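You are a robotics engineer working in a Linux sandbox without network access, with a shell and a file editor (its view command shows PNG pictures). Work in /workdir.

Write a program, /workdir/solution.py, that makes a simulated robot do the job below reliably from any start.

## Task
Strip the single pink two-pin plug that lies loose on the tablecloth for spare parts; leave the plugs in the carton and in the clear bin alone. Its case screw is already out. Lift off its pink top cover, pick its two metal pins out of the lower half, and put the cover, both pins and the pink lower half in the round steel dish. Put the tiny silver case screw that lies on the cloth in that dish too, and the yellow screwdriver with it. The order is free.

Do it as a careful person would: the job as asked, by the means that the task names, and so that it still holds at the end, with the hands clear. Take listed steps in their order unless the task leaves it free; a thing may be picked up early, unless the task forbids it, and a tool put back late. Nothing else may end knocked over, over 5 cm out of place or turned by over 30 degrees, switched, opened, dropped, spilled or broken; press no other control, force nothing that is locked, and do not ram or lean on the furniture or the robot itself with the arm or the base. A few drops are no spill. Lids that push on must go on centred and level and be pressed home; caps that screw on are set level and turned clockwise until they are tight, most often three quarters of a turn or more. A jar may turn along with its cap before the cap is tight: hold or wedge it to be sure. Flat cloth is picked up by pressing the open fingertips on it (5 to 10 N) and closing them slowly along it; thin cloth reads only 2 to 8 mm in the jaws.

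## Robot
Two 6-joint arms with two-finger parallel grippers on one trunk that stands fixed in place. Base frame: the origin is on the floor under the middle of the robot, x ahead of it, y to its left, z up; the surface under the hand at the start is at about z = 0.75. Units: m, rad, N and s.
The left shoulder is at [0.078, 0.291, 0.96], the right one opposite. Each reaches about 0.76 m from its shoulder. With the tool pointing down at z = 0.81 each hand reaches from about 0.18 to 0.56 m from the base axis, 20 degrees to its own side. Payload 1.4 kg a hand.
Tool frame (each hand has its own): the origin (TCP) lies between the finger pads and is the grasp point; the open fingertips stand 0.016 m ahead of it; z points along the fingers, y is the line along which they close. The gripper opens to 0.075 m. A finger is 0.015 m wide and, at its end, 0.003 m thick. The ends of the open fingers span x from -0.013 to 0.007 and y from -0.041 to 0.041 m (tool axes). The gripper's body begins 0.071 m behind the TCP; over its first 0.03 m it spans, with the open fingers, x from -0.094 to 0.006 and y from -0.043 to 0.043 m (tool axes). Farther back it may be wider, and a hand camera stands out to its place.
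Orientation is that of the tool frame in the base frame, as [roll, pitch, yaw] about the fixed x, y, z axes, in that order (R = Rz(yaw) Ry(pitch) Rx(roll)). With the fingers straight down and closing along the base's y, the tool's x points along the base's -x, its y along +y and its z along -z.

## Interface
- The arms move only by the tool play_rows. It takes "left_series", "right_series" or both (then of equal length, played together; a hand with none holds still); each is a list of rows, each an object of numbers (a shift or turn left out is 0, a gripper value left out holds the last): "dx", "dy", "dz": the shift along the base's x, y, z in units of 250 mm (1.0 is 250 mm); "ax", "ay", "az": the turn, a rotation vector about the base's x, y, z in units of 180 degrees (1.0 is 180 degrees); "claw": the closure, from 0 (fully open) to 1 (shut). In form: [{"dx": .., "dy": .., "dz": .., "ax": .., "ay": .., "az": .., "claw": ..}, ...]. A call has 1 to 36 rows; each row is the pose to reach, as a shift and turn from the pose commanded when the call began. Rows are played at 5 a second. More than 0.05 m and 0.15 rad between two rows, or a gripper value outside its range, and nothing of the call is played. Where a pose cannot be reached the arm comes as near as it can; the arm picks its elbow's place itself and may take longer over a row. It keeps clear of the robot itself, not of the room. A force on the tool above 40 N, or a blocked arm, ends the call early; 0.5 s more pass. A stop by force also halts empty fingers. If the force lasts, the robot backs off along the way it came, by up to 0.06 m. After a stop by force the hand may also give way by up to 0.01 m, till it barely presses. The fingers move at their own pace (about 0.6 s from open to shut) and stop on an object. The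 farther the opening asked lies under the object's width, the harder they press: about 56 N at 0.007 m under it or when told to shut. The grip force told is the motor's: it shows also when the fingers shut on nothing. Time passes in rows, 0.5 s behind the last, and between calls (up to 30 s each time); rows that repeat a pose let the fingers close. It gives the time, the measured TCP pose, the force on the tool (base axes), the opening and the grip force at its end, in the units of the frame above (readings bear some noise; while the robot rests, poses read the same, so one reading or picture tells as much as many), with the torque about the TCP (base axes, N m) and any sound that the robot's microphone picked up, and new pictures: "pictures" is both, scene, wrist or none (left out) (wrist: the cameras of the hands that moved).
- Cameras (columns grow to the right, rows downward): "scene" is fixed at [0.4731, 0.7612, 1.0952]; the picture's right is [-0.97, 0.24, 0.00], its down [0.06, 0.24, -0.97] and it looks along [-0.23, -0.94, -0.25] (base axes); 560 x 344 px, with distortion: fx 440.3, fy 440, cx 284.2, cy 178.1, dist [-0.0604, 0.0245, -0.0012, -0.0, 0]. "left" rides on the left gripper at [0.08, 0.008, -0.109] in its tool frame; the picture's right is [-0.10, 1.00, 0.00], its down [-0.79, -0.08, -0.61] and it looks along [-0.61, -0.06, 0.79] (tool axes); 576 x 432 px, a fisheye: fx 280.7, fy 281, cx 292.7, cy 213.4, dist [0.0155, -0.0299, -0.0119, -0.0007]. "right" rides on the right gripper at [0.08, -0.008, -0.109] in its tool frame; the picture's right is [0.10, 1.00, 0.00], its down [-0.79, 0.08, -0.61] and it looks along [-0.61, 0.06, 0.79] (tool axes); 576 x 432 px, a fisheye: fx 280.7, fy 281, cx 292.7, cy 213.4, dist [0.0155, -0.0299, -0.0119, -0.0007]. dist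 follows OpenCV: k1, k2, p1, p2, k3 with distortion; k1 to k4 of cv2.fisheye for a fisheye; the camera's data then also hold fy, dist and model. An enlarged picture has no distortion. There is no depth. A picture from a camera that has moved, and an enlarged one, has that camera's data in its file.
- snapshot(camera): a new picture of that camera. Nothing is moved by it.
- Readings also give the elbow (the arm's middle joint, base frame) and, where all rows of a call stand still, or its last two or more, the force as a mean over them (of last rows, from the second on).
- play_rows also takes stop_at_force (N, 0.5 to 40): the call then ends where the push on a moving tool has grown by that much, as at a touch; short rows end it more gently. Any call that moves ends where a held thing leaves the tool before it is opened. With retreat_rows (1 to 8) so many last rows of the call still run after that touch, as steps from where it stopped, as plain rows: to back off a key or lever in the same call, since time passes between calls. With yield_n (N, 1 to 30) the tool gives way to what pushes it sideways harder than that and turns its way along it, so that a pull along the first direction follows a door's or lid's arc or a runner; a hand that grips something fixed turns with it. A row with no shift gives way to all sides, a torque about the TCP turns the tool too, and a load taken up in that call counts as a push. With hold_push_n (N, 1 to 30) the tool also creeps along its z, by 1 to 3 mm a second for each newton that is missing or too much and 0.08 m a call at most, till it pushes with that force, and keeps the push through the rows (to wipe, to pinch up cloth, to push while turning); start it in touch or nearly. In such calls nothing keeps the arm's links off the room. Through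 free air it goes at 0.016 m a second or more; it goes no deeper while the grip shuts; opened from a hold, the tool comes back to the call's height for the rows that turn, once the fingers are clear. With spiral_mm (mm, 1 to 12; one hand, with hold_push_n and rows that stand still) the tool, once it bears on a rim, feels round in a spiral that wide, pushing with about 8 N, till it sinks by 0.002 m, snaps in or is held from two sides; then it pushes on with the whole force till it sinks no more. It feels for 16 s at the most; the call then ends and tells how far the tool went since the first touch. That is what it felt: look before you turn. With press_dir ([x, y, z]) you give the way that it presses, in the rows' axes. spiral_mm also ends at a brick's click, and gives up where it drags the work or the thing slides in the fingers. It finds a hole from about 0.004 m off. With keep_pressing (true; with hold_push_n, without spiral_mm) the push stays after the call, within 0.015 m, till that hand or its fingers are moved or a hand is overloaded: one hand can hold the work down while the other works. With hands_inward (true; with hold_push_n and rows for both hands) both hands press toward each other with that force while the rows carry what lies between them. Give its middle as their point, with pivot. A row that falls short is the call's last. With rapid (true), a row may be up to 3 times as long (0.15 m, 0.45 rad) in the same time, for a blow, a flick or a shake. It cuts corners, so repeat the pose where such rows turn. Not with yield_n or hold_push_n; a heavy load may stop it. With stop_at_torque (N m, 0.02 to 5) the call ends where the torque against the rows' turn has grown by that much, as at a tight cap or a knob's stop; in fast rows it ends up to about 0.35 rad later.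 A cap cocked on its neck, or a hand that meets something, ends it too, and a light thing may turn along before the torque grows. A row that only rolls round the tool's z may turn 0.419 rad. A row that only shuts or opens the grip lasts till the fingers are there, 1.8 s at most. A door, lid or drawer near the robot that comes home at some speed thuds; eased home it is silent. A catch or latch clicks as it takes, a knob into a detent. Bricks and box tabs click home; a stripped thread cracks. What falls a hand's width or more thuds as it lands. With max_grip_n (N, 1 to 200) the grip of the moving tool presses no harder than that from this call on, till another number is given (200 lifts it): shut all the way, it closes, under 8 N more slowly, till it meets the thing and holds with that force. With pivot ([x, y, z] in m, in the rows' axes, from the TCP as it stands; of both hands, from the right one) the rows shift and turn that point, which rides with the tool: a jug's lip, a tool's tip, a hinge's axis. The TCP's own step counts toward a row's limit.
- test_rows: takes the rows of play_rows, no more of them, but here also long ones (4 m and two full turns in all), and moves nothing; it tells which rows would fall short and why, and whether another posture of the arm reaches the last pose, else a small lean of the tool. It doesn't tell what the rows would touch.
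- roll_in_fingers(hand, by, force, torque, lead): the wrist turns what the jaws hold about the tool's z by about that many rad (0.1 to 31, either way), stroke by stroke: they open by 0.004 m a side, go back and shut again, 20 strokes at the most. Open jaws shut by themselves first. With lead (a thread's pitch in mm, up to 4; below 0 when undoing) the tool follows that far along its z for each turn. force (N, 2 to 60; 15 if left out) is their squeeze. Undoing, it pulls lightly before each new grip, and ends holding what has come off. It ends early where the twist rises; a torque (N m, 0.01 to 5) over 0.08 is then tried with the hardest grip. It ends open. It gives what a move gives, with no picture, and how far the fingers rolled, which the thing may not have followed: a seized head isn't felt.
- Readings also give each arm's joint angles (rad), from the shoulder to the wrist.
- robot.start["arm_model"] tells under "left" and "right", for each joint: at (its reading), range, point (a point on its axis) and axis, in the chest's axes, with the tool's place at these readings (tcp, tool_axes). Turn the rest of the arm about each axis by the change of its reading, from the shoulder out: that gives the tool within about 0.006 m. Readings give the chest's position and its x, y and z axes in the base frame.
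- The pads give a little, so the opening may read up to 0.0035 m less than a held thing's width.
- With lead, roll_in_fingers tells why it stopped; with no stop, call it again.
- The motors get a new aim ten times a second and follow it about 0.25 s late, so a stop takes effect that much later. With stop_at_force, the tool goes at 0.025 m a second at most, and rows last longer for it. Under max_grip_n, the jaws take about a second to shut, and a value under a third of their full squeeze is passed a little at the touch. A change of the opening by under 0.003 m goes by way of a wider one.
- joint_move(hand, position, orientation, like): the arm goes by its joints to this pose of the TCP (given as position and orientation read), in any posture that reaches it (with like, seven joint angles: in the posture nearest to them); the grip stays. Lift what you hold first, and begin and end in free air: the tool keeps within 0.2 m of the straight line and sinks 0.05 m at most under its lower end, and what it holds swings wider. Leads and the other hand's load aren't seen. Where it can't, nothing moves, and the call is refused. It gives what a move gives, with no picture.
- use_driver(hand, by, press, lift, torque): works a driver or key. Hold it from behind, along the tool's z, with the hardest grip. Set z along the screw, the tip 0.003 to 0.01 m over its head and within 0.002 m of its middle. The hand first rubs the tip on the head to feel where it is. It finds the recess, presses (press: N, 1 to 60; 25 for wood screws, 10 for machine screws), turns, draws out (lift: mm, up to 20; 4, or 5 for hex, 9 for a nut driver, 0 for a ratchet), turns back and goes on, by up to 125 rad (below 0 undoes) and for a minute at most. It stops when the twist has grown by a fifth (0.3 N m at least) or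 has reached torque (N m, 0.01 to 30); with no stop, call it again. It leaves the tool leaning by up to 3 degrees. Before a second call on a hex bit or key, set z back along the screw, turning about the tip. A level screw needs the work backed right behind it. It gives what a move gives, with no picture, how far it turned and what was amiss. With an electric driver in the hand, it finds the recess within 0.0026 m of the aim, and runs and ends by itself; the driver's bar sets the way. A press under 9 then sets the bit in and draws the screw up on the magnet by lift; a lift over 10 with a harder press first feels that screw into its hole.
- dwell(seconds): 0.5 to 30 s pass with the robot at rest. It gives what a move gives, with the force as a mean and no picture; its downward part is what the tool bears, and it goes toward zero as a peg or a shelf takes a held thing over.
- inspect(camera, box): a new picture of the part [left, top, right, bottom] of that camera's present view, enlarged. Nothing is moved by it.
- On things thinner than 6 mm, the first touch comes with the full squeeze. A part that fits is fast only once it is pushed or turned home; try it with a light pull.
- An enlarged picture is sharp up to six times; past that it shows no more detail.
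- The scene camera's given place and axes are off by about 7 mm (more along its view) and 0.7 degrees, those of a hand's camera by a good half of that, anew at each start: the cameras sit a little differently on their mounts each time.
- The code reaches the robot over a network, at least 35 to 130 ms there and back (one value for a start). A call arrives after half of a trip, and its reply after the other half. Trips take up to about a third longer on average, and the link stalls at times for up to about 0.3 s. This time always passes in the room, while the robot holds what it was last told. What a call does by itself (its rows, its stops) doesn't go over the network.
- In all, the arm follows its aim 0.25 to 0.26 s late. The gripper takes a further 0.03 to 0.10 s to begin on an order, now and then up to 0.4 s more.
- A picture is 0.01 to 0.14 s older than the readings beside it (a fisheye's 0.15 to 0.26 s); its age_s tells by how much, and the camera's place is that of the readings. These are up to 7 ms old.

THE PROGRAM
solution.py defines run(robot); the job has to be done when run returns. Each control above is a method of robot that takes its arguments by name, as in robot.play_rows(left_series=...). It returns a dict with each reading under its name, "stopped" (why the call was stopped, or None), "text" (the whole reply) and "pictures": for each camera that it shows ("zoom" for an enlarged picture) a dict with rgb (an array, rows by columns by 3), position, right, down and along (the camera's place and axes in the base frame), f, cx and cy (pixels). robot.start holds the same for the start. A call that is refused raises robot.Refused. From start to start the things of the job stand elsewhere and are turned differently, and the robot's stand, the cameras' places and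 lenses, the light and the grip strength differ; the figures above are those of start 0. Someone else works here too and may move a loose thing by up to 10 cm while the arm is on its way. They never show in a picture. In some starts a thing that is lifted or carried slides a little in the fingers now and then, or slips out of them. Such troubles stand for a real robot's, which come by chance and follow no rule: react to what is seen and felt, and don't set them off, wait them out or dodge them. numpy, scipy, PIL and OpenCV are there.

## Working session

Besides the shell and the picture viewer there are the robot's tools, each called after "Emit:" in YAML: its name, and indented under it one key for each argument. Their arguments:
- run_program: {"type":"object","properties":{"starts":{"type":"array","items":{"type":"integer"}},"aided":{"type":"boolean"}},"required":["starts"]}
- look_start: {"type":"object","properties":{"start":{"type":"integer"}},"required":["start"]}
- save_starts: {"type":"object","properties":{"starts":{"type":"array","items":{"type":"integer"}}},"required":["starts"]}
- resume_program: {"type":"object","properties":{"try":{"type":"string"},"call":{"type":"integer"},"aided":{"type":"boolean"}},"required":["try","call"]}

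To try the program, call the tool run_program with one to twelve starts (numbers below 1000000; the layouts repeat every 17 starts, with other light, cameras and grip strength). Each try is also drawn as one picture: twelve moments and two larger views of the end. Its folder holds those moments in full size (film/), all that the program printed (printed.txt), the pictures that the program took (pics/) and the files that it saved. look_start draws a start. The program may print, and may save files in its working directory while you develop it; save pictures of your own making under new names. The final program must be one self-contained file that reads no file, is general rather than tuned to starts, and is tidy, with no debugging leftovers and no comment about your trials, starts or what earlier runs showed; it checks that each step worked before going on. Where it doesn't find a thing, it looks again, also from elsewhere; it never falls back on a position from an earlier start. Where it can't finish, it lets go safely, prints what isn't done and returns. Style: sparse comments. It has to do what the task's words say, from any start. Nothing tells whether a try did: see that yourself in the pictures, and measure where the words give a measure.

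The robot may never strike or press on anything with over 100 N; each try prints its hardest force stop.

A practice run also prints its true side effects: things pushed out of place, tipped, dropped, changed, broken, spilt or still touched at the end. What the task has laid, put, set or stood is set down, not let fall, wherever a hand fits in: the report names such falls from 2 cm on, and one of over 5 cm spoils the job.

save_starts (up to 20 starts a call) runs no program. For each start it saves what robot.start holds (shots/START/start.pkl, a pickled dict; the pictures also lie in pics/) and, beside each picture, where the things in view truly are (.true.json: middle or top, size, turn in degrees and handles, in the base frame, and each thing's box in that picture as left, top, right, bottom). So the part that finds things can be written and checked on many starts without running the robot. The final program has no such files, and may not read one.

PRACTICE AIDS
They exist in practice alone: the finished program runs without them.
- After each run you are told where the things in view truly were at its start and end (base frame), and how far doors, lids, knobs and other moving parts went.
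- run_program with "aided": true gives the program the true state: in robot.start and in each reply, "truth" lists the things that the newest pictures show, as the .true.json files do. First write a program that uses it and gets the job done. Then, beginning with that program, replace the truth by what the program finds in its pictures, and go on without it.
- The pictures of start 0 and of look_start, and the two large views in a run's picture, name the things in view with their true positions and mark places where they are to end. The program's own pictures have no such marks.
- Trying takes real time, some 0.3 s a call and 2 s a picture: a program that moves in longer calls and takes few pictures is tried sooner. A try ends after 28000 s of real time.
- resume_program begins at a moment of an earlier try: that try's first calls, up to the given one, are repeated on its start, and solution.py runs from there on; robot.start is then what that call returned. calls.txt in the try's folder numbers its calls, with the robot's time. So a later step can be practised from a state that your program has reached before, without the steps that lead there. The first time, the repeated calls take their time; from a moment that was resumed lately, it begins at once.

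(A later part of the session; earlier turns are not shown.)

```bash
cd /workdir; ls runs/019_start129 runs/019_start131 2>&1 | head -30; cat runs/019_start129/printed.txt | tail; tail -4 runs/019_start129/calls.txt | cut -c1-200; grep -h cpu runs/018_*/debug.txt runs/019_*/debug.txt; free -m; cat /sys/fs/cgroup/memory.max /sys/fs/cgroup/memory.events 2>/dev/null; df -h /workdir | tail -1; du -sh runs
```

```text
runs/019_start129:
calls.txt
film
film.png
pics
printed.txt
solution.py

runs/019_start131:
pics
printed.txt
solution.py
43 99.4 s play_rows
44 100.5 s dwell
45 100.5 s snapshot
46 102.7 s inspect
[c311 p81] cpu 161
[c298 p107] cpu 179
[c188 p67] cpu 175
[c313 p89] cpu 176
[c145 p55] cpu 123
[c119 p54] cpu 121
[c1516 p432] cpu 775
[c280 p81] cpu 160
[c261 p68] cpu 196
[c309 p70] cpu 202
[c288 p67] cpu 227
[c279 p79] cpu 220
[c271 p71] cpu 197
               total        used        free      shared  buff/cache   available
Mem:            3987         384        3615          13         224        3603
Swap:              0           0           0
/dev/vda        252G  4.6G   77G   6% /
2.0G	runs
```

```bash
cd /workdir; cat build.sh; wc -l src/*; free -m; nproc
```

```text
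#!/bin/sh
cd /workdir && cat src/[a-z]_*.py src/dev_rec.py > solution.py && echo "DEV_LOOKS = ${1:-0}" >> solution.py && python3 -m py_compile solution.py
  198 src/a_geometry.py
  221 src/b_arm.py
  195 src/c_cloth.py
  233 src/d_things.py
   75 src/dev_rec.py
  182 src/e_rig.py
  146 src/f_plan.py
  405 src/g_job.py
 1655 total
               total        used        free      shared  buff/cache   available
Mem:            3987         383        3618          13         217        3603
Swap:              0           0           0
2
```

```bash
cd /workdir; cat src/a_geometry.py src/b_arm.py src/c_cloth.py
```

```text
"""Strips the loose plug and puts its parts, its screw and the screwdriver in the steel dish.

The arms' readings are only roughly true, so every hand picture is located on a map of the
tablecloth's pattern. Things and fingertips are measured in that map's frame.
"""
import copy

import cv2
import numpy as np
from scipy.optimize import least_squares, minimize
from scipy.spatial.transform import Rotation

TABLE = 0.75
UP = np.array([0.0, 0.0, 1.0])
norm = np.linalg.norm


class Trouble(Exception):
    """A step did not work."""


def turn(vector):
    return Rotation.from_rotvec(vector).as_matrix()


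def turn_between(a, b):
    """The rotation vector that takes the axes a to the axes b."""
    return Rotation.from_matrix(b @ np.swapaxes(a, -1, -2)).as_rotvec()


def apply(R, v):
    return (R @ np.asarray(v)[..., None])[..., 0]


def wrap(angle):
    return (angle + np.pi) % (2 * np.pi) - np.pi


def heading(yaw):
    return np.stack([np.cos(yaw), np.sin(yaw), np.zeros_like(yaw)], -1)


def attitude(yaw, pitch=0.0, roll=0.0):
    """Tool axes with the fingers down; a positive pitch leans the fingertips out along the yaw."""
    angles = np.stack(np.broadcast_arrays(yaw, -np.asarray(pitch), roll), -1)
    return Rotation.from_euler('ZYX', angles).as_matrix() * [-1, 1, -1]


def angles_of(R):
    return Rotation.from_matrix(R * [-1, 1, -1]).as_euler('ZYX') * [1, -1, 1]


def blur(image, sigma):
    return cv2.GaussianBlur(image, (0, 0), sigma)


def disc(radius):
    size = 2 * int(round(radius)) + 1
    return cv2.getStructuringElement(cv2.MORPH_ELLIPSE, (size, size))


def sample(image, u, mode=cv2.INTER_LINEAR):
    """The image's values at the pixels u; 0 outside it."""
    flat = np.clip(np.reshape(u, (-1, 2)), -9, 9999).astype(np.float32)
    rows = np.resize(flat, (len(flat) // 1024 + 1, 1024, 2))
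    values = cv2.remap(image, rows, None, mode).reshape(-1, *image.shape[2:])
    return values[:len(flat)].reshape(np.shape(u)[:-1] + image.shape[2:])


def grid(*axes):
    return np.stack(np.meshgrid(*axes, indexing='ij'), -1).reshape(-1, len(axes))


def span(half, step):
    return np.arange(-int(half / step), int(half / step) + 1) * step


def trace(corners, step):
    """A line through the corners, cut into short pieces, each given by its two ends."""
    corners = np.asarray(corners, float)
    runs = [np.linspace(a, b, int(norm(b - a) / step) + 2) for a, b in zip(corners, corners[1:])]
    return np.concatenate([np.stack([run[:-1], run[1:]], 1) for run in runs])


def best_of(score, guesses, steps, soft, keep=4):
    """Climbs score(parameters, softness) from the best few guesses; gives the top and its parameters."""
    first = np.concatenate([score(part, soft) for part in np.array_split(guesses, len(guesses) // 1500 + 1)])
    around, tops = grid(*[(0, -1, 1)] * len(steps)) * steps, []
    for _ in range(keep):
        x = guesses[np.argmax(first)]
        first[(np.abs(guesses - x) < 2.5 * np.asarray(steps)).all(1)] = -np.inf
        for size, softness in ((0.5, soft), (0.25, soft / 2), (0.12, 1), (0.05, 1)):
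            for _ in range(6):
                values = score(x + size * around, softness)
                x = x + size * around[np.argmax(values)]
                if np.argmax(values) == 0:
                    break
        tops.append((values.max(), x))
    return max(tops, key=lambda top: top[0])


class View:
    """A picture with its camera's place t and axes R."""

    def __init__(self, picture):
        self.rgb = np.asarray(picture['rgb'])
        self.focal = np.array([picture['f'], picture.get('fy', picture['f'])])
        self.centre = np.array([picture['cx'], picture['cy']])
        self.size = np.array(self.rgb.shape[1::-1])
        self.dist = np.array(picture['dist']) if picture.get('model') == 'fisheye' else None
        axes = np.stack([picture['right'], picture['down'], picture['along']], 1)
        self.R = Rotation.from_matrix(axes).as_matrix()
        self.t = np.array(picture['position'], float)
        self.clear = np.ones(self.rgb.shape[:2], np.uint8)
        self.cache = {}

    def bent(self, angle):
        a2, k = angle * angle, self.dist
        return angle * (1 + a2 * (k[0] + a2 * (k[1] + a2 * (k[2] + a2 * k[3]))))

    def pixels(self, d):
        """Pixels of points given in the camera's axes."""
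        if self.dist is None:
            return self.centre + self.focal * d[..., :2] / np.maximum(d[..., 2:], 1e-3)
        r = np.hypot(d[..., 0], d[..., 1]) + 1e-12
        angle = np.arctan2(r, d[..., 2])
        scale = np.where(angle < 1.3, self.bent(angle), 3.0) / r
        return self.centre + self.focal * d[..., :2] * scale[..., None]

    def rays(self, u):
        a = (np.asarray(u, float) - self.centre) / self.focal
        r = norm(a, axis=-1, keepdims=True) + 1e-12
        angle = np.arctan(r) if self.dist is None else r
        for _ in range(0 if self.dist is None else 10):
            angle = np.minimum(angle + r - self.bent(angle), 1.35)
        return np.concatenate([a / r * np.sin(angle), np.cos(angle)], -1)

    def project(self, points):
        return self.pixels((np.asarray(points) - self.t) @ self.R)

    def ground(self, u, z=TABLE):
        d = self.rays(u) @ self.R.T
        return self.t + d * (z - self.t[2]) / np.minimum(d[..., 2:], -1e-3)

    def sees(self, points, margin=0):
        u = self.project(np.reshape(points, (-1, 3)))
        inside = ((u >= margin) & (u < self.size - 1 - margin)).all(1)
        return inside & (sample(self.clear, u, cv2.INTER_NEAREST) > 0)

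    def hide(self, points):
        """Marks what the hull of the points covers as not to be looked at."""
        d = (points - self.t) @ self.R
        u = self.pixels(d[d[:, 2] > 0.3 * norm(d, axis=1)])
        if len(u):
            cv2.fillConvexPoly(self.clear, cv2.convexHull(np.round(u).astype(np.int32)), 0)

    def per_metre(self, point):
        """Pixels to a metre of level ground at the point."""
        u = self.project(point + np.array([(0, 0, 0), (1e-3, 0, 0), (0, 1e-3, 0)]))
        return 1e3 * np.sqrt(abs(np.linalg.det(u[1:] - u[0])))

    def slope(self, points):
        """The tangent of the angle between the upright and the line of sight to the points."""
        return norm((points - self.t)[..., :2], axis=-1) / (self.t[2] - TABLE)

    def from_above(self, middle, half, per_metre):
        """The square about the middle as it would look with the camera turned straight down."""
        view, size = copy.copy(self), int(2 * half * per_metre)
        view.R, view.dist, view.cache, view.size = np.diag([1.0, -1, -1]), None, {}, np.array([size, size])
        view.focal = np.full(2, (self.t[2] - middle[2]) * per_metre)
        view.centre = size / 2 - (middle - self.t)[:2] * [1, -1] * per_metre
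        offsets = (np.dstack(np.meshgrid(range(size), range(size))) - size / 2) * [1, -1] / per_metre
        u = self.project(middle + np.dstack([offsets, np.zeros((size, size))]))
        view.rgb = sample(self.rgb, np.clip(u, 0, self.size - 1), cv2.INTER_CUBIC)
        view.clear = sample(self.clear, u, cv2.INTER_NEAREST)
        return view

    def sharpness(self):
        """How much steeper than a blurred edge each pixel is, and its direction as a doubled angle."""
        if 'sharpness' not in self.cache:
            light = np.sqrt(self.rgb.astype(np.float32) + 8)
            fine, broad = (np.stack([cv2.Sobel(blur(light, sigma), -1, *d) / 8 for d in ((1, 0), (0, 1))])
                           for sigma in (0.8, 2.2))
            steep, (gx, gy) = np.sqrt((fine * fine).sum((0, 3))) + 1e-6, fine
            direction = np.dstack([(gx * gx - gy * gy).sum(2), (2 * gx * gy).sum(2)]) / steep[..., None] ** 2
            self.cache['sharpness'] = np.maximum(steep - 1.1 * np.sqrt((broad * broad).sum((0, 3))), 0), direction
        return self.cache['sharpness']

    def edge_match(self, u, soft):
        """For pieces of line, given by their ends' pixels: how well each lies along a sharp edge."""
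        if soft not in self.cache:
            sharp, direction = self.sharpness()
            self.cache[soft] = blur(direction * (self.clear * sharp / (sharp + 0.08))[..., None], 0.8 * soft)
        dx, dy = np.moveaxis(u[..., 1, :] - u[..., 0, :], -1, 0)
        edge = sample(self.cache[soft], (u[..., 0, :] + u[..., 1, :]) / 2)
        return (edge[..., 0] * (dy * dy - dx * dx) - edge[..., 1] * 2 * dx * dy) / (dx * dx + dy * dy + 1e-9)


JOINTS = [0, 1, 3, 4, 5, 6]
FULL_OPEN = 0.075
TIP = np.array([-0.001, 0.0, 0.016])
# Error model: joint offsets, sag per N m, turn and shift of the shoulder and of the camera's mount.
ERROR_MEAN = np.r_[0, 0.012, 0, 0, 0, 0, 0, 0.0005, 0.0005, 0.008, 0.04, 0,
                   0, -0.018, 0, 0, 0, 0, np.zeros(6)]
ERROR_SPREAD = np.r_[0.02, 0.01, 0.01, 0.05, 0.02, 0.05, 1e-6, 0.001, 0.001, 0.01, 0.015, 1e-6,
                     0.01, 0.01, 0.01, 0.002, 0.002, 0.003, [0.008] * 3, [0.005] * 3]
LINK_MASS = np.array([0, 1.3, 1.0, 0.45, 0.4, 0.6])
# A finger's height above its end, front, back and thickness; and its outline as the hand's camera sees it.
FINGER = np.array([(0, 5.5, -5, 3), (13.5, 7, -17.5, 5), (25, 8.5, -25, 7), (48, 11, -42, 18),
                   (64, 11, -90, 26), (87, 11, -90, 26)]) * 1e-3
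FINGER_EDGES = trace(np.array([(-24.6, 0, -26.3), (-17.2, 0, -14.8), (-4.8, 0, -1.3), (5.5, 0, -1.3),
                               (5.5, 2.9, -0.5), (8.5, 4.8, -25.3)]) * 1e-3, 0.001)


class Arm:
    """One arm's kinematics. Its poses are those of the point midway between the fingertips' ends."""

    def __init__(self, start, name):
        self.name, self.side = name, 1 if name == 'left' else -1
        model, chest = start['arm_model'][name], np.array(start['chest axes']).T
        self.zero = np.array(model['at'])[JOINTS]
        self.limits = np.array(model['range'])[JOINTS].T
        self.points = np.array(model['point'])[JOINTS] @ chest.T + start['chest position']
        self.axes = np.array(model['axis'])[JOINTS] @ chest.T
        self.axes /= norm(self.axes, axis=1, keepdims=True)
        self.tcp = chest @ model['tcp'] + start['chest position']
        self.tool = Rotation.from_matrix(chest @ np.array(model['tool_axes']).T).as_matrix()
        self.shoulder = self.points[0]
        self.errors = ERROR_MEAN.copy()
        self.drift = np.eye(3), np.zeros(3)
        self.sightings = []
        self.read(start)
        self.aim = self.q.copy()
        self.opening, self.least_room = FULL_OPEN, 0.25
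        self.measured = self.astray = False
        self.wide = self.load = None
        p, R = self.chain(self.q)[:2]
        view = View(start['pictures'][name])
        self.mount = R.T @ view.R, R.T @ (view.t - p)
        self.tip_in_camera = self.mount[0].T @ (TIP - self.mount[1])

    def read(self, reply):
        p = np.array(reply[self.name + '_position'])
        R = Rotation.from_euler('xyz', reply[self.name + '_orientation']).as_matrix()
        seed = np.array(reply[self.name + '_joint angles'])[JOINTS]
        self.q = self.solve(p, R, seed, self.chain, margin=-0.05)[0]
        self.width = reply[self.name + '_gripper_width']
        self.force = np.array(reply.get(self.name + '_mean force', reply[self.name + '_force']))

    def chain(self, q):
        """The tool's pose as the motors reckon it, and the joints' points and axes."""
        R, t = np.broadcast_to(np.eye(3), q.shape[:-1] + (3, 3)), 0.0
        points, axes = [], []
        for i, (point, axis) in enumerate(zip(self.points, self.axes)):
            points.append(R @ point + t)
            axes.append(R @ axis)
            R = R @ turn((q[..., i, None] - self.zero[i]) * axis)
            t = points[-1] - R @ point
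        return R @ self.tcp + t, R @ self.tool, np.stack(points, -2), np.stack(axes, -2)

    def gravity(self, q):
        _, R, points, axes = self.chain(q)
        ends = np.concatenate([points[..., 1:, :], points[..., 5:, :] + 0.08 * R[..., None, :, 2]], -2)
        lever = (points + ends)[..., None, :, :] / 2 - points[..., :, None, :]
        moment = (np.triu(np.ones((6, 6)))[..., None] * LINK_MASS[:, None] * lever).sum(-2)
        return (np.cross(moment, -9.81 * UP) * axes).sum(-1)

    def modelled_camera(self, q, e):
        p, R, points, axes = self.chain(q + e[:6] + e[6:12] * self.gravity(q))
        lean = turn(e[12:15])
        p, R = self.shoulder + e[15:18] + (p - self.shoulder) @ lean.T, lean @ R
        return p + R @ (self.mount[1] + e[21:24]), R @ self.mount[0] @ turn(e[18:21]), points, axes

    def camera(self, q):
        t, R, points, axes = self.modelled_camera(q, self.errors)
        return t + self.drift[1], self.drift[0] @ R, points, axes

    def tip(self, q):
        t, R, points, axes = self.camera(q)
        return t + R @ self.tip_in_camera, R @ self.mount[0].T, points, axes

    @property
    def pose(self):
        return self.tip(self.q)[:2]

    @property
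    def holding(self):
        return self.opening == 0 and self.width > 0.0007

    @staticmethod
    def jacobian(p, points, axes):
        return np.swapaxes(np.concatenate([np.cross(axes, p[..., None, :] - points), axes], -1), -1, -2)

    def solve(self, p, R, q, forward, margin):
        for _ in range(16):
            at, axes_at, points, axes = forward(q)
            error = np.concatenate([p - at, 0.3 * turn_between(axes_at, R)], -1)
            if np.abs(error).max() < 1e-5:
                break
            J = self.jacobian(at, points, axes) * np.r_[1, 1, 1, 0.3, 0.3, 0.3][:, None]
            Jt = np.swapaxes(J, -1, -2)
            step = np.linalg.solve(Jt @ J + 1e-5 * np.eye(6), Jt @ error[..., None])[..., 0]
            step /= np.maximum(1, np.abs(step).max(-1, keepdims=True) / 0.4)
            q = np.clip(q + step, self.limits[0] + margin, self.limits[1] - margin)
        return q, np.abs(error).max(-1) < 3e-4

    def bearing(self, p):
        return np.arctan2(p[..., 1] - self.shoulder[1], p[..., 0] - self.shoulder[0])

    def radius(self, p):
        return norm(np.asarray(p)[..., :2] - self.shoulder[:2], axis=-1)

    def reach(self, p, R):
        """Joint angles for these fingertip poses, and the room left there: 1 is ample, under 0 is out of reach."""
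        bearing = self.bearing(p)
        twist = wrap(angles_of(R)[..., 0] - bearing)
        seed = np.stack(np.broadcast_arrays(bearing * self.axes[0, 2], 0.8, 1.3, 1.0, 1.57,
                                            twist * self.axes[5, 2] / abs(self.axes[5, 2])), -1)
        q, ok = self.solve(p, R, seed, self.tip, margin=0.02)
        wrist = self.chain(q)[2][..., 3, :]
        trunk = np.interp(np.abs(wrist[..., 1]), (0.1, 0.15, 0.2, 0.25), (0.26, 0.235, 0.235, 0.1))
        to_limits = np.minimum(q - self.limits[0], self.limits[1] - q).min(-1)
        room = np.min([(wrist[..., 0] - trunk) / 0.04, (q[..., 2] - 0.3) / 0.5, (2.6 - q[..., 2]) / 0.3,
                       (q[..., 3] - 0.1) / 0.1, (to_limits - 0.02) / 0.16], 0)
        return q, np.where(ok, np.minimum(room, 1), -1)

    def misfit(self, e, gauge=lambda t, R: (t, R)):
        """How far the error model e is from where the camera was seen to be, and from the usual."""
        q, t, R = (np.array(x) for x in zip(*self.sightings))
        t, R = gauge(t, R)
        t0, R0 = self.modelled_camera(q, e)[:2]
        return np.r_[(t - t0).ravel() / 0.0005, turn_between(R0, R).ravel() / 0.002,
                     (e - ERROR_MEAN) / ERROR_SPREAD]

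    def learn(self, view):
        self.sightings = self.sightings[:8] + self.sightings[8:][-25:] + [(self.q, view.t, view.R)]
        self.errors = least_squares(self.misfit, self.errors, x_scale=ERROR_SPREAD, loss='soft_l1',
                                    f_scale=2, max_nfev=5).x
        t, R = self.modelled_camera(self.q, self.errors)[:2]
        self.drift = view.R @ R.T, view.t - t

    def path(self, poses, speed):
        """Joint aims, one a row, that lead through the poses in arcs about the shoulder, kept within reach."""
        def polar(p, R):
            yaw, pitch, roll = angles_of(R)
            return np.r_[self.radius(p), self.bearing(p), p[2], wrap(yaw - self.bearing(p)), pitch, roll]

        at, stations = polar(*self.pose), []
        for pose in poses:
            to = polar(*pose)
            d = to - at
            n = int(max(norm(d[:3] * [1, max(at[0], to[0]), 1]) / speed,
                        norm([d[1] + d[3], d[4], d[5]]) / min(0.11, 5 * speed))) + 1
            stations.extend(at + d * np.arange(1, n + 1)[:, None] / n)
            at = to
        aims = [self.aim]
        for r, bearing, z, twist, pitch, roll in stations:
            for detours in (np.zeros(1), span(0.1, 0.003)):
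                p = self.shoulder * [1, 1, 0] + (r + detours)[:, None] * heading(bearing) + z * UP
                q, room = self.reach(p, np.tile(attitude(twist + bearing, pitch, roll), (len(p), 1, 1)))
                if room.max() > 0.1:
                    break
            q = q[np.argmin(np.abs(detours) + 0.05 * (room <= 0.1) + 0.1 * (room < 0))]
            (p0, p1), (R0, R1) = self.chain(np.array([aims[-1], q]))[:2]
            if norm(p1 - p0) > 0.2:
                raise Trouble(f'the {self.name} arm cannot go there')
            n = int(max(norm(p1 - p0) / 0.046, norm(turn_between(R0, R1)) / 0.135)) + 1
            aims.extend(np.linspace(aims[-1], q, n + 1)[1:])
        return aims[1:]

    def lead(self):
        """How far the commanded place lies from where the tool has got to."""
        return self.chain(self.aim)[0] - self.chain(self.q)[0]

    def shifted_aim(self, shift):
        p, R = self.chain(self.aim)[:2]
        return self.solve(p + shift, R, self.aim, self.chain, margin=0.005)[0]

    def rows(self, aims, opening):
        p0, R0 = self.chain(self.aim)[:2]
        p, R = self.chain(np.array(aims))[:2]
        values = np.c_[(p - p0) / 0.25, turn_between(R0, R) / np.pi]
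        rows = [dict(zip(('dx', 'dy', 'dz', 'ax', 'ay', 'az'), map(float, v))) for v in values]
        return [dict(row, claw=float(1 - opening / FULL_OPEN)) for row in rows]

    def measure_fingers(self, views):
        """Finds the open fingertips in enlarged pictures of each, which shows how the camera sits."""
        ahead = self.tip_in_camera / norm(self.tip_in_camera)
        lines = [(FINGER_EDGES + [0, FULL_OPEN / 2, 0]) * [1, s, 1] @ self.mount[0] for s in (-1, 1)]

        def tips(x):
            return self.tip_in_camera + x[..., :3] * [1, 1, 0] + x[..., 2:3] * ahead

        def score(x, soft):
            spin = turn(-x[:, 3:] * ahead)[:, None]
            return np.mean([view.edge_match(view.pixels(line @ spin + tips(x)[:, None, None]), soft).mean(1)
                            for view, line in zip(views, lines)], 0)

        guesses = grid(span(0.014, 0.0008), span(0.014, 0.0008), span(0.016, 0.003), [0.0])
        top, x = best_of(score, guesses, [0.0008, 0.0008, 0.003, 0.01], 5)
        debug('fingers', self.name, round(top, 2), x * 1000)
        if top > 0.25:
            self.tip_in_camera, self.measured = tips(x), True


def finger_points(heights, side, opening):
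    """Points on a finger at these heights above its end, in the fingertip frame."""
    front, back, thick = (np.interp(heights, FINGER[:, 0], column) for column in FINGER[:, 1:].T)
    return np.concatenate([np.c_[x, side * (opening / 2 + y), -np.asarray(heights)]
                           for x in (front, (front + back) / 2, back) for y in (0 * thick, thick)])


def hand_points(opening):
    heights = np.r_[np.arange(0, 0.048, 0.004), 0.055, 0.064]
    body = grid((0.008, -0.04, -0.094), (-0.045, 0, 0.045), [-0.087])
    camera = grid((0.055, 0.1), (-0.03, 0.03), [-0.105])
    return np.r_[finger_points(heights, -1, opening), finger_points(heights, 1, opening), body, camera]


CELL = 0.0015
ORIGIN = np.array([0.0, -0.72, TABLE])
MAP_SHAPE = (570, 1000)


def cell_points(ij, z=TABLE):
    ij = np.asarray(ij, float)
    return np.concatenate([ORIGIN[:2] + ij * CELL, np.full(ij.shape[:-1] + (1,), z)], -1)


def cells_of(points):
    return (np.asarray(points)[..., :2] - ORIGIN[:2]) / CELL


def on_map(layer, points):
    return sample(layer, cells_of(points)[..., ::-1], cv2.INTER_NEAREST)


def pattern_of(view):
    """The cloth's pattern in the picture, laid on the map at even contrast, and its weight (0 if unseen)."""
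    if 'grey' not in view.cache:
        colour = blur(view.rgb.astype(np.float32), 2) + 15
        view.cache['grey'] = np.sqrt(view.rgb.mean(2, dtype=np.float32) + 4), colour.min(2) > 0.6 * colour.max(2)
    grey, colourless = view.cache['grey']
    coarse = np.stack(np.meshgrid(*(np.arange(0, n, 5) + 2 for n in MAP_SHAPE), indexing='ij'), -1)
    d = (cell_points(coarse) - view.t) @ view.R
    range2 = (d * d).sum(-1)
    footprint = range2 / (view.t[2] - TABLE) / view.focal[0]
    weight = np.where((footprint < 0.004) & (d[..., 2] > 0.45 * np.sqrt(range2)),
                      np.maximum(footprint / 0.001, 0.8) ** -2, 0)
    u = cv2.resize(view.pixels(d).astype(np.float32), MAP_SHAPE[::-1], interpolation=cv2.INTER_CUBIC)
    weight = cv2.resize(weight.astype(np.float32), MAP_SHAPE[::-1], interpolation=cv2.INTER_NEAREST)
    weight *= cv2.erode(cv2.remap(view.clear * colourless, u, None, cv2.INTER_NEAREST), disc(1))
    seen = (weight > 0).astype(np.float32)

    def smooth(a, size):
        total, count = (cv2.blur(cv2.blur(b, (size, size)), (size, size)) for b in (a * seen, seen))
        return total / (count + 1e-3)

    grey = cv2.remap(grey, u, None, cv2.INTER_LINEAR)
    pattern = smooth(grey, 3) - smooth(grey, 15)
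    pattern /= np.sqrt(smooth(pattern * pattern, 29) + 0.03)
    return np.clip(pattern, -2.5, 2.5) * seen, weight


def features_of(pattern, weight):
    image, mask = np.uint8(pattern * 50 + 128), cv2.erode(np.uint8(weight > 0), disc(5))
    marks, looks = cv2.SIFT_create(2000).detectAndCompute(image, mask)
    return np.reshape([mark.pt[::-1] for mark in marks], (-1, 2)), looks


def match_features(a, b):
    """Pairs of table points with like features in a and b, where the two may be centimetres apart."""
    none = np.zeros((2, 0, 3))
    if min(len(a[0]), len(b[0])) < 10:
        return none
    near = norm(a[0][:, None] - b[0], axis=2) < 0.1 / CELL
    unlike = np.where(near, (a[1] ** 2).sum(1)[:, None] + (b[1] ** 2).sum(1) - 2 * a[1] @ b[1].T, np.inf)
    least, second = np.partition(unlike, 1, axis=1)[:, :2].T
    good = (least < 0.6 * second) & (least <= unlike.min(0)[unlike.argmin(1)])
    if good.sum() < 12:
        return none
    first, other = a[0][good], b[0][unlike.argmin(1)[good]]
    agree = cv2.findHomography(first, other, cv2.RANSAC, 1.5)[1].ravel() > 0
    return cell_points([first[agree], other[agree]]) if agree.sum() >= 12 else none


def match_patches(a, b, search, step, least):
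    """Pairs of nearby table points at which the patterns a and b look alike."""
    half = 13
    whole = cv2.blur(np.uint8((a[1] > 0) & (b[1] > 0)) * 100, (2 * half + 1,) * 2) > 97
    edge, found = half + search, []
    for i, j in np.argwhere(whole[edge:-edge:step, edge:-edge:step]) * step + edge:
        score = cv2.matchTemplate(b[0][i - edge:i + edge + 1, j - edge:j + edge + 1],
                                  a[0][i - half:i + half + 1, j - half:j + half + 1], cv2.TM_CCOEFF_NORMED)
        _, best, _, (x, y) = cv2.minMaxLoc(score)
        if best > least and 0 < min(x, y) and max(x, y) < 2 * search:
            fine = [0.5 * (s[0] - s[2]) / (s[0] - 2 * s[1] + s[2] - 1e-9)
                    for s in (score[y - 1:y + 2, x], score[y, x - 1:x + 2])]
            found.append([(i, j), (i + y - search + fine[0], j + x - search + fine[1])])
    return np.swapaxes(cell_points(np.reshape(found, (-1, 2, 2))), 0, 1)


def landing(t, R, rays):
    """Where rays meet the table, and how that moves with a turn and a shift of the camera."""
    d = apply(R, rays)
    arm = d * (TABLE - t[..., 2:]) / d[:, 2:]
    flat = np.concatenate([np.broadcast_to(np.eye(2), (len(d), 2, 2)), -d[:, :2, None] / d[:, 2:, None]], 2)
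    spin = np.stack([np.cross(axis, arm) for axis in np.eye(3)], -1)
    return (t + arm)[:, :2], np.concatenate([flat @ spin, flat], 2)


class ClothMap:
    def __init__(self, views):
        self.total, self.weight = np.zeros((2, *MAP_SHAPE), np.float32)
        self.sums = np.zeros((3, *MAP_SHAPE), np.float32)
        for view in views:
            self.add(view)

    def add(self, view):
        pattern, weight = pattern_of(view)
        self.total += pattern * weight
        self.weight += weight
        self.sums += [pattern * np.sqrt(weight), pattern * pattern * weight, np.sqrt(weight)]

    def table(self):
        """Where pictures agree on the pattern, and the hull of that: the bare cloth and the table."""
        agreement = (self.sums[0] ** 2 - self.sums[1]) / (self.sums[2] ** 2 - self.weight + 1e-3)
        bare = cv2.morphologyEx(np.uint8(blur(agreement, 7) > 0.3), cv2.MORPH_OPEN, disc(8))
        _, labels, stats, _ = cv2.connectedComponentsWithStats(bare)
        if len(stats) < 2:
            raise Trouble('the tablecloth is not in sight')
        bare = np.uint8(labels == 1 + np.argmax(stats[1:, cv2.CC_STAT_AREA]))
        hull = cv2.fillConvexPoly(np.zeros_like(bare), cv2.convexHull(cv2.findNonZero(bare)), 1)
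        return cv2.morphologyEx(bare, cv2.MORPH_CLOSE, disc(12)), hull

    def locate(self, view, rough=False):
        """Corrects the view's pose so that it fits the map; False if it does not."""
        known = self.total / (self.weight + 1e-9), self.weight
        t0, R0 = view.t, view.R
        prior = np.r_[[0.04 if rough else 0.01] * 3, [0.015 if rough else 0.003] * 3] ** -2.0
        stages = [(lambda seen: match_features(features_of(*seen), features_of(*known)), 0.002),
                  (lambda seen: match_patches(seen, known, 6, 14, 0.6), 0.001),
                  (lambda seen: match_patches(seen, known, 3, 9, 0.7), 0.0003)]
        for match, noise in stages[not rough:]:
            a, b = match(pattern_of(view))
            miss = np.zeros(0)
            if len(a) < 8:
                break
            rays = view.rays(view.project(a))
            for widen in (8, 4, 2, 1, 1, 1):
                at, J = landing(view.t, view.R, rays)
                error = at - b[:, :2]
                miss = norm(error, axis=1)
                w = 0.25 / ((widen * noise) ** 2 + miss ** 2)
                moved = np.r_[turn_between(R0, view.R), view.t - t0]
                step = -np.linalg.solve(np.einsum('n,nij,nik->jk', w, J, J) + np.diag(prior),
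                                        np.einsum('n,nij,ni->j', w, J, error) + prior * moved)
                view.R, view.t = turn(step[:3]) @ view.R, view.t + step[3:]
        if (miss < 0.0007).sum() < max(15, 0.5 * len(miss)):
            view.t, view.R = t0, R0
            return False
        return True


def adjust_bundle(views, marks, match, noise):
    """Moves the views till their matched marks agree; gives each one's count of matches that do."""
    pairs = []
    for i, first in enumerate(views):
        for j, second in enumerate(views[:i]):
            a, b = match(marks[i], marks[j])
            if len(a) > 3:
                pairs.append((i, j, first.rays(first.project(a)), second.rays(second.project(b))))
    before = [(v.t, v.R) for v in views]
    n, prior = len(views), np.repeat((0.05, 0.02), 3) ** -2.0
    for widen in (16, 8, 4, 2, 1, 1, 1, 1, 1):
        H, g, shrink, counts = np.kron(np.eye(n), np.diag(prior)), np.zeros((n, 6)), np.zeros(n), np.zeros(n)
        for i, j, rays_i, rays_j in pairs:
            a, Ja = landing(views[i].t, views[i].R, rays_i)
            b, Jb = landing(views[j].t, views[j].R, rays_j)
            miss2 = ((a - b) ** 2).sum(1)
            w = 0.25 / ((widen * noise) ** 2 + miss2)
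            J, index = np.concatenate([Ja, -Jb], 2), np.r_[6 * i:6 * i + 6, 6 * j:6 * j + 6]
            H[np.ix_(index, index)] += np.einsum('n,nij,nik->jk', w, J, J)
            g.ravel()[index] += np.einsum('n,nij,ni->j', w, J, a - b)
            shrink[[i, j]] += w @ miss2 / (views[i].t[2] + views[j].t[2] - 2 * TABLE)
            counts[[i, j]] += (miss2 < (2.5 * noise) ** 2).sum()
        # A smaller map has smaller misses; that must not count as a better fit.
        g[:, 5] -= shrink
        g += prior * [np.r_[turn_between(R, v.R), v.t - t] for v, (t, R) in zip(views, before)]
        for v, step in zip(views, -np.linalg.solve(H, g.ravel()).reshape(n, 6)):
            v.R, v.t = turn(step[:3]) @ v.R, v.t + step[3:]
    return counts


def regauge(g, t, R):
    """Shifts, turns and scales camera poses about the table's plane."""
    middle, spin = np.array([0.4, 0, TABLE]), turn(g[2] * UP)
    return middle + [g[0], g[1], 0] + (1 + g[3]) * (t - middle) @ spin.T, spin @ R


def fit_arms(arms):
    """Finds the arms' errors together with the map's true place and scale, which it returns."""
    def misfit(x):
        return np.concatenate([arm.misfit(e, lambda t, R: regauge(x[:4], t, R))
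                               for arm, e in zip(arms, x[4:].reshape(len(arms), -1))])

    x = least_squares(misfit, np.r_[np.zeros(4), np.tile(ERROR_MEAN, len(arms))], loss='soft_l1', f_scale=2,
                      x_scale=np.r_[[0.01] * 4, np.tile(ERROR_SPREAD, len(arms))], max_nfev=25).x
    for arm, e in zip(arms, x[4:].reshape(len(arms), -1)):
        arm.errors, arm.drift = e, (np.eye(3), np.zeros(3))
        arm.sightings = [(q, *regauge(x[:4], t, R)) for q, t, R in arm.sightings]
    return x[:4]
```

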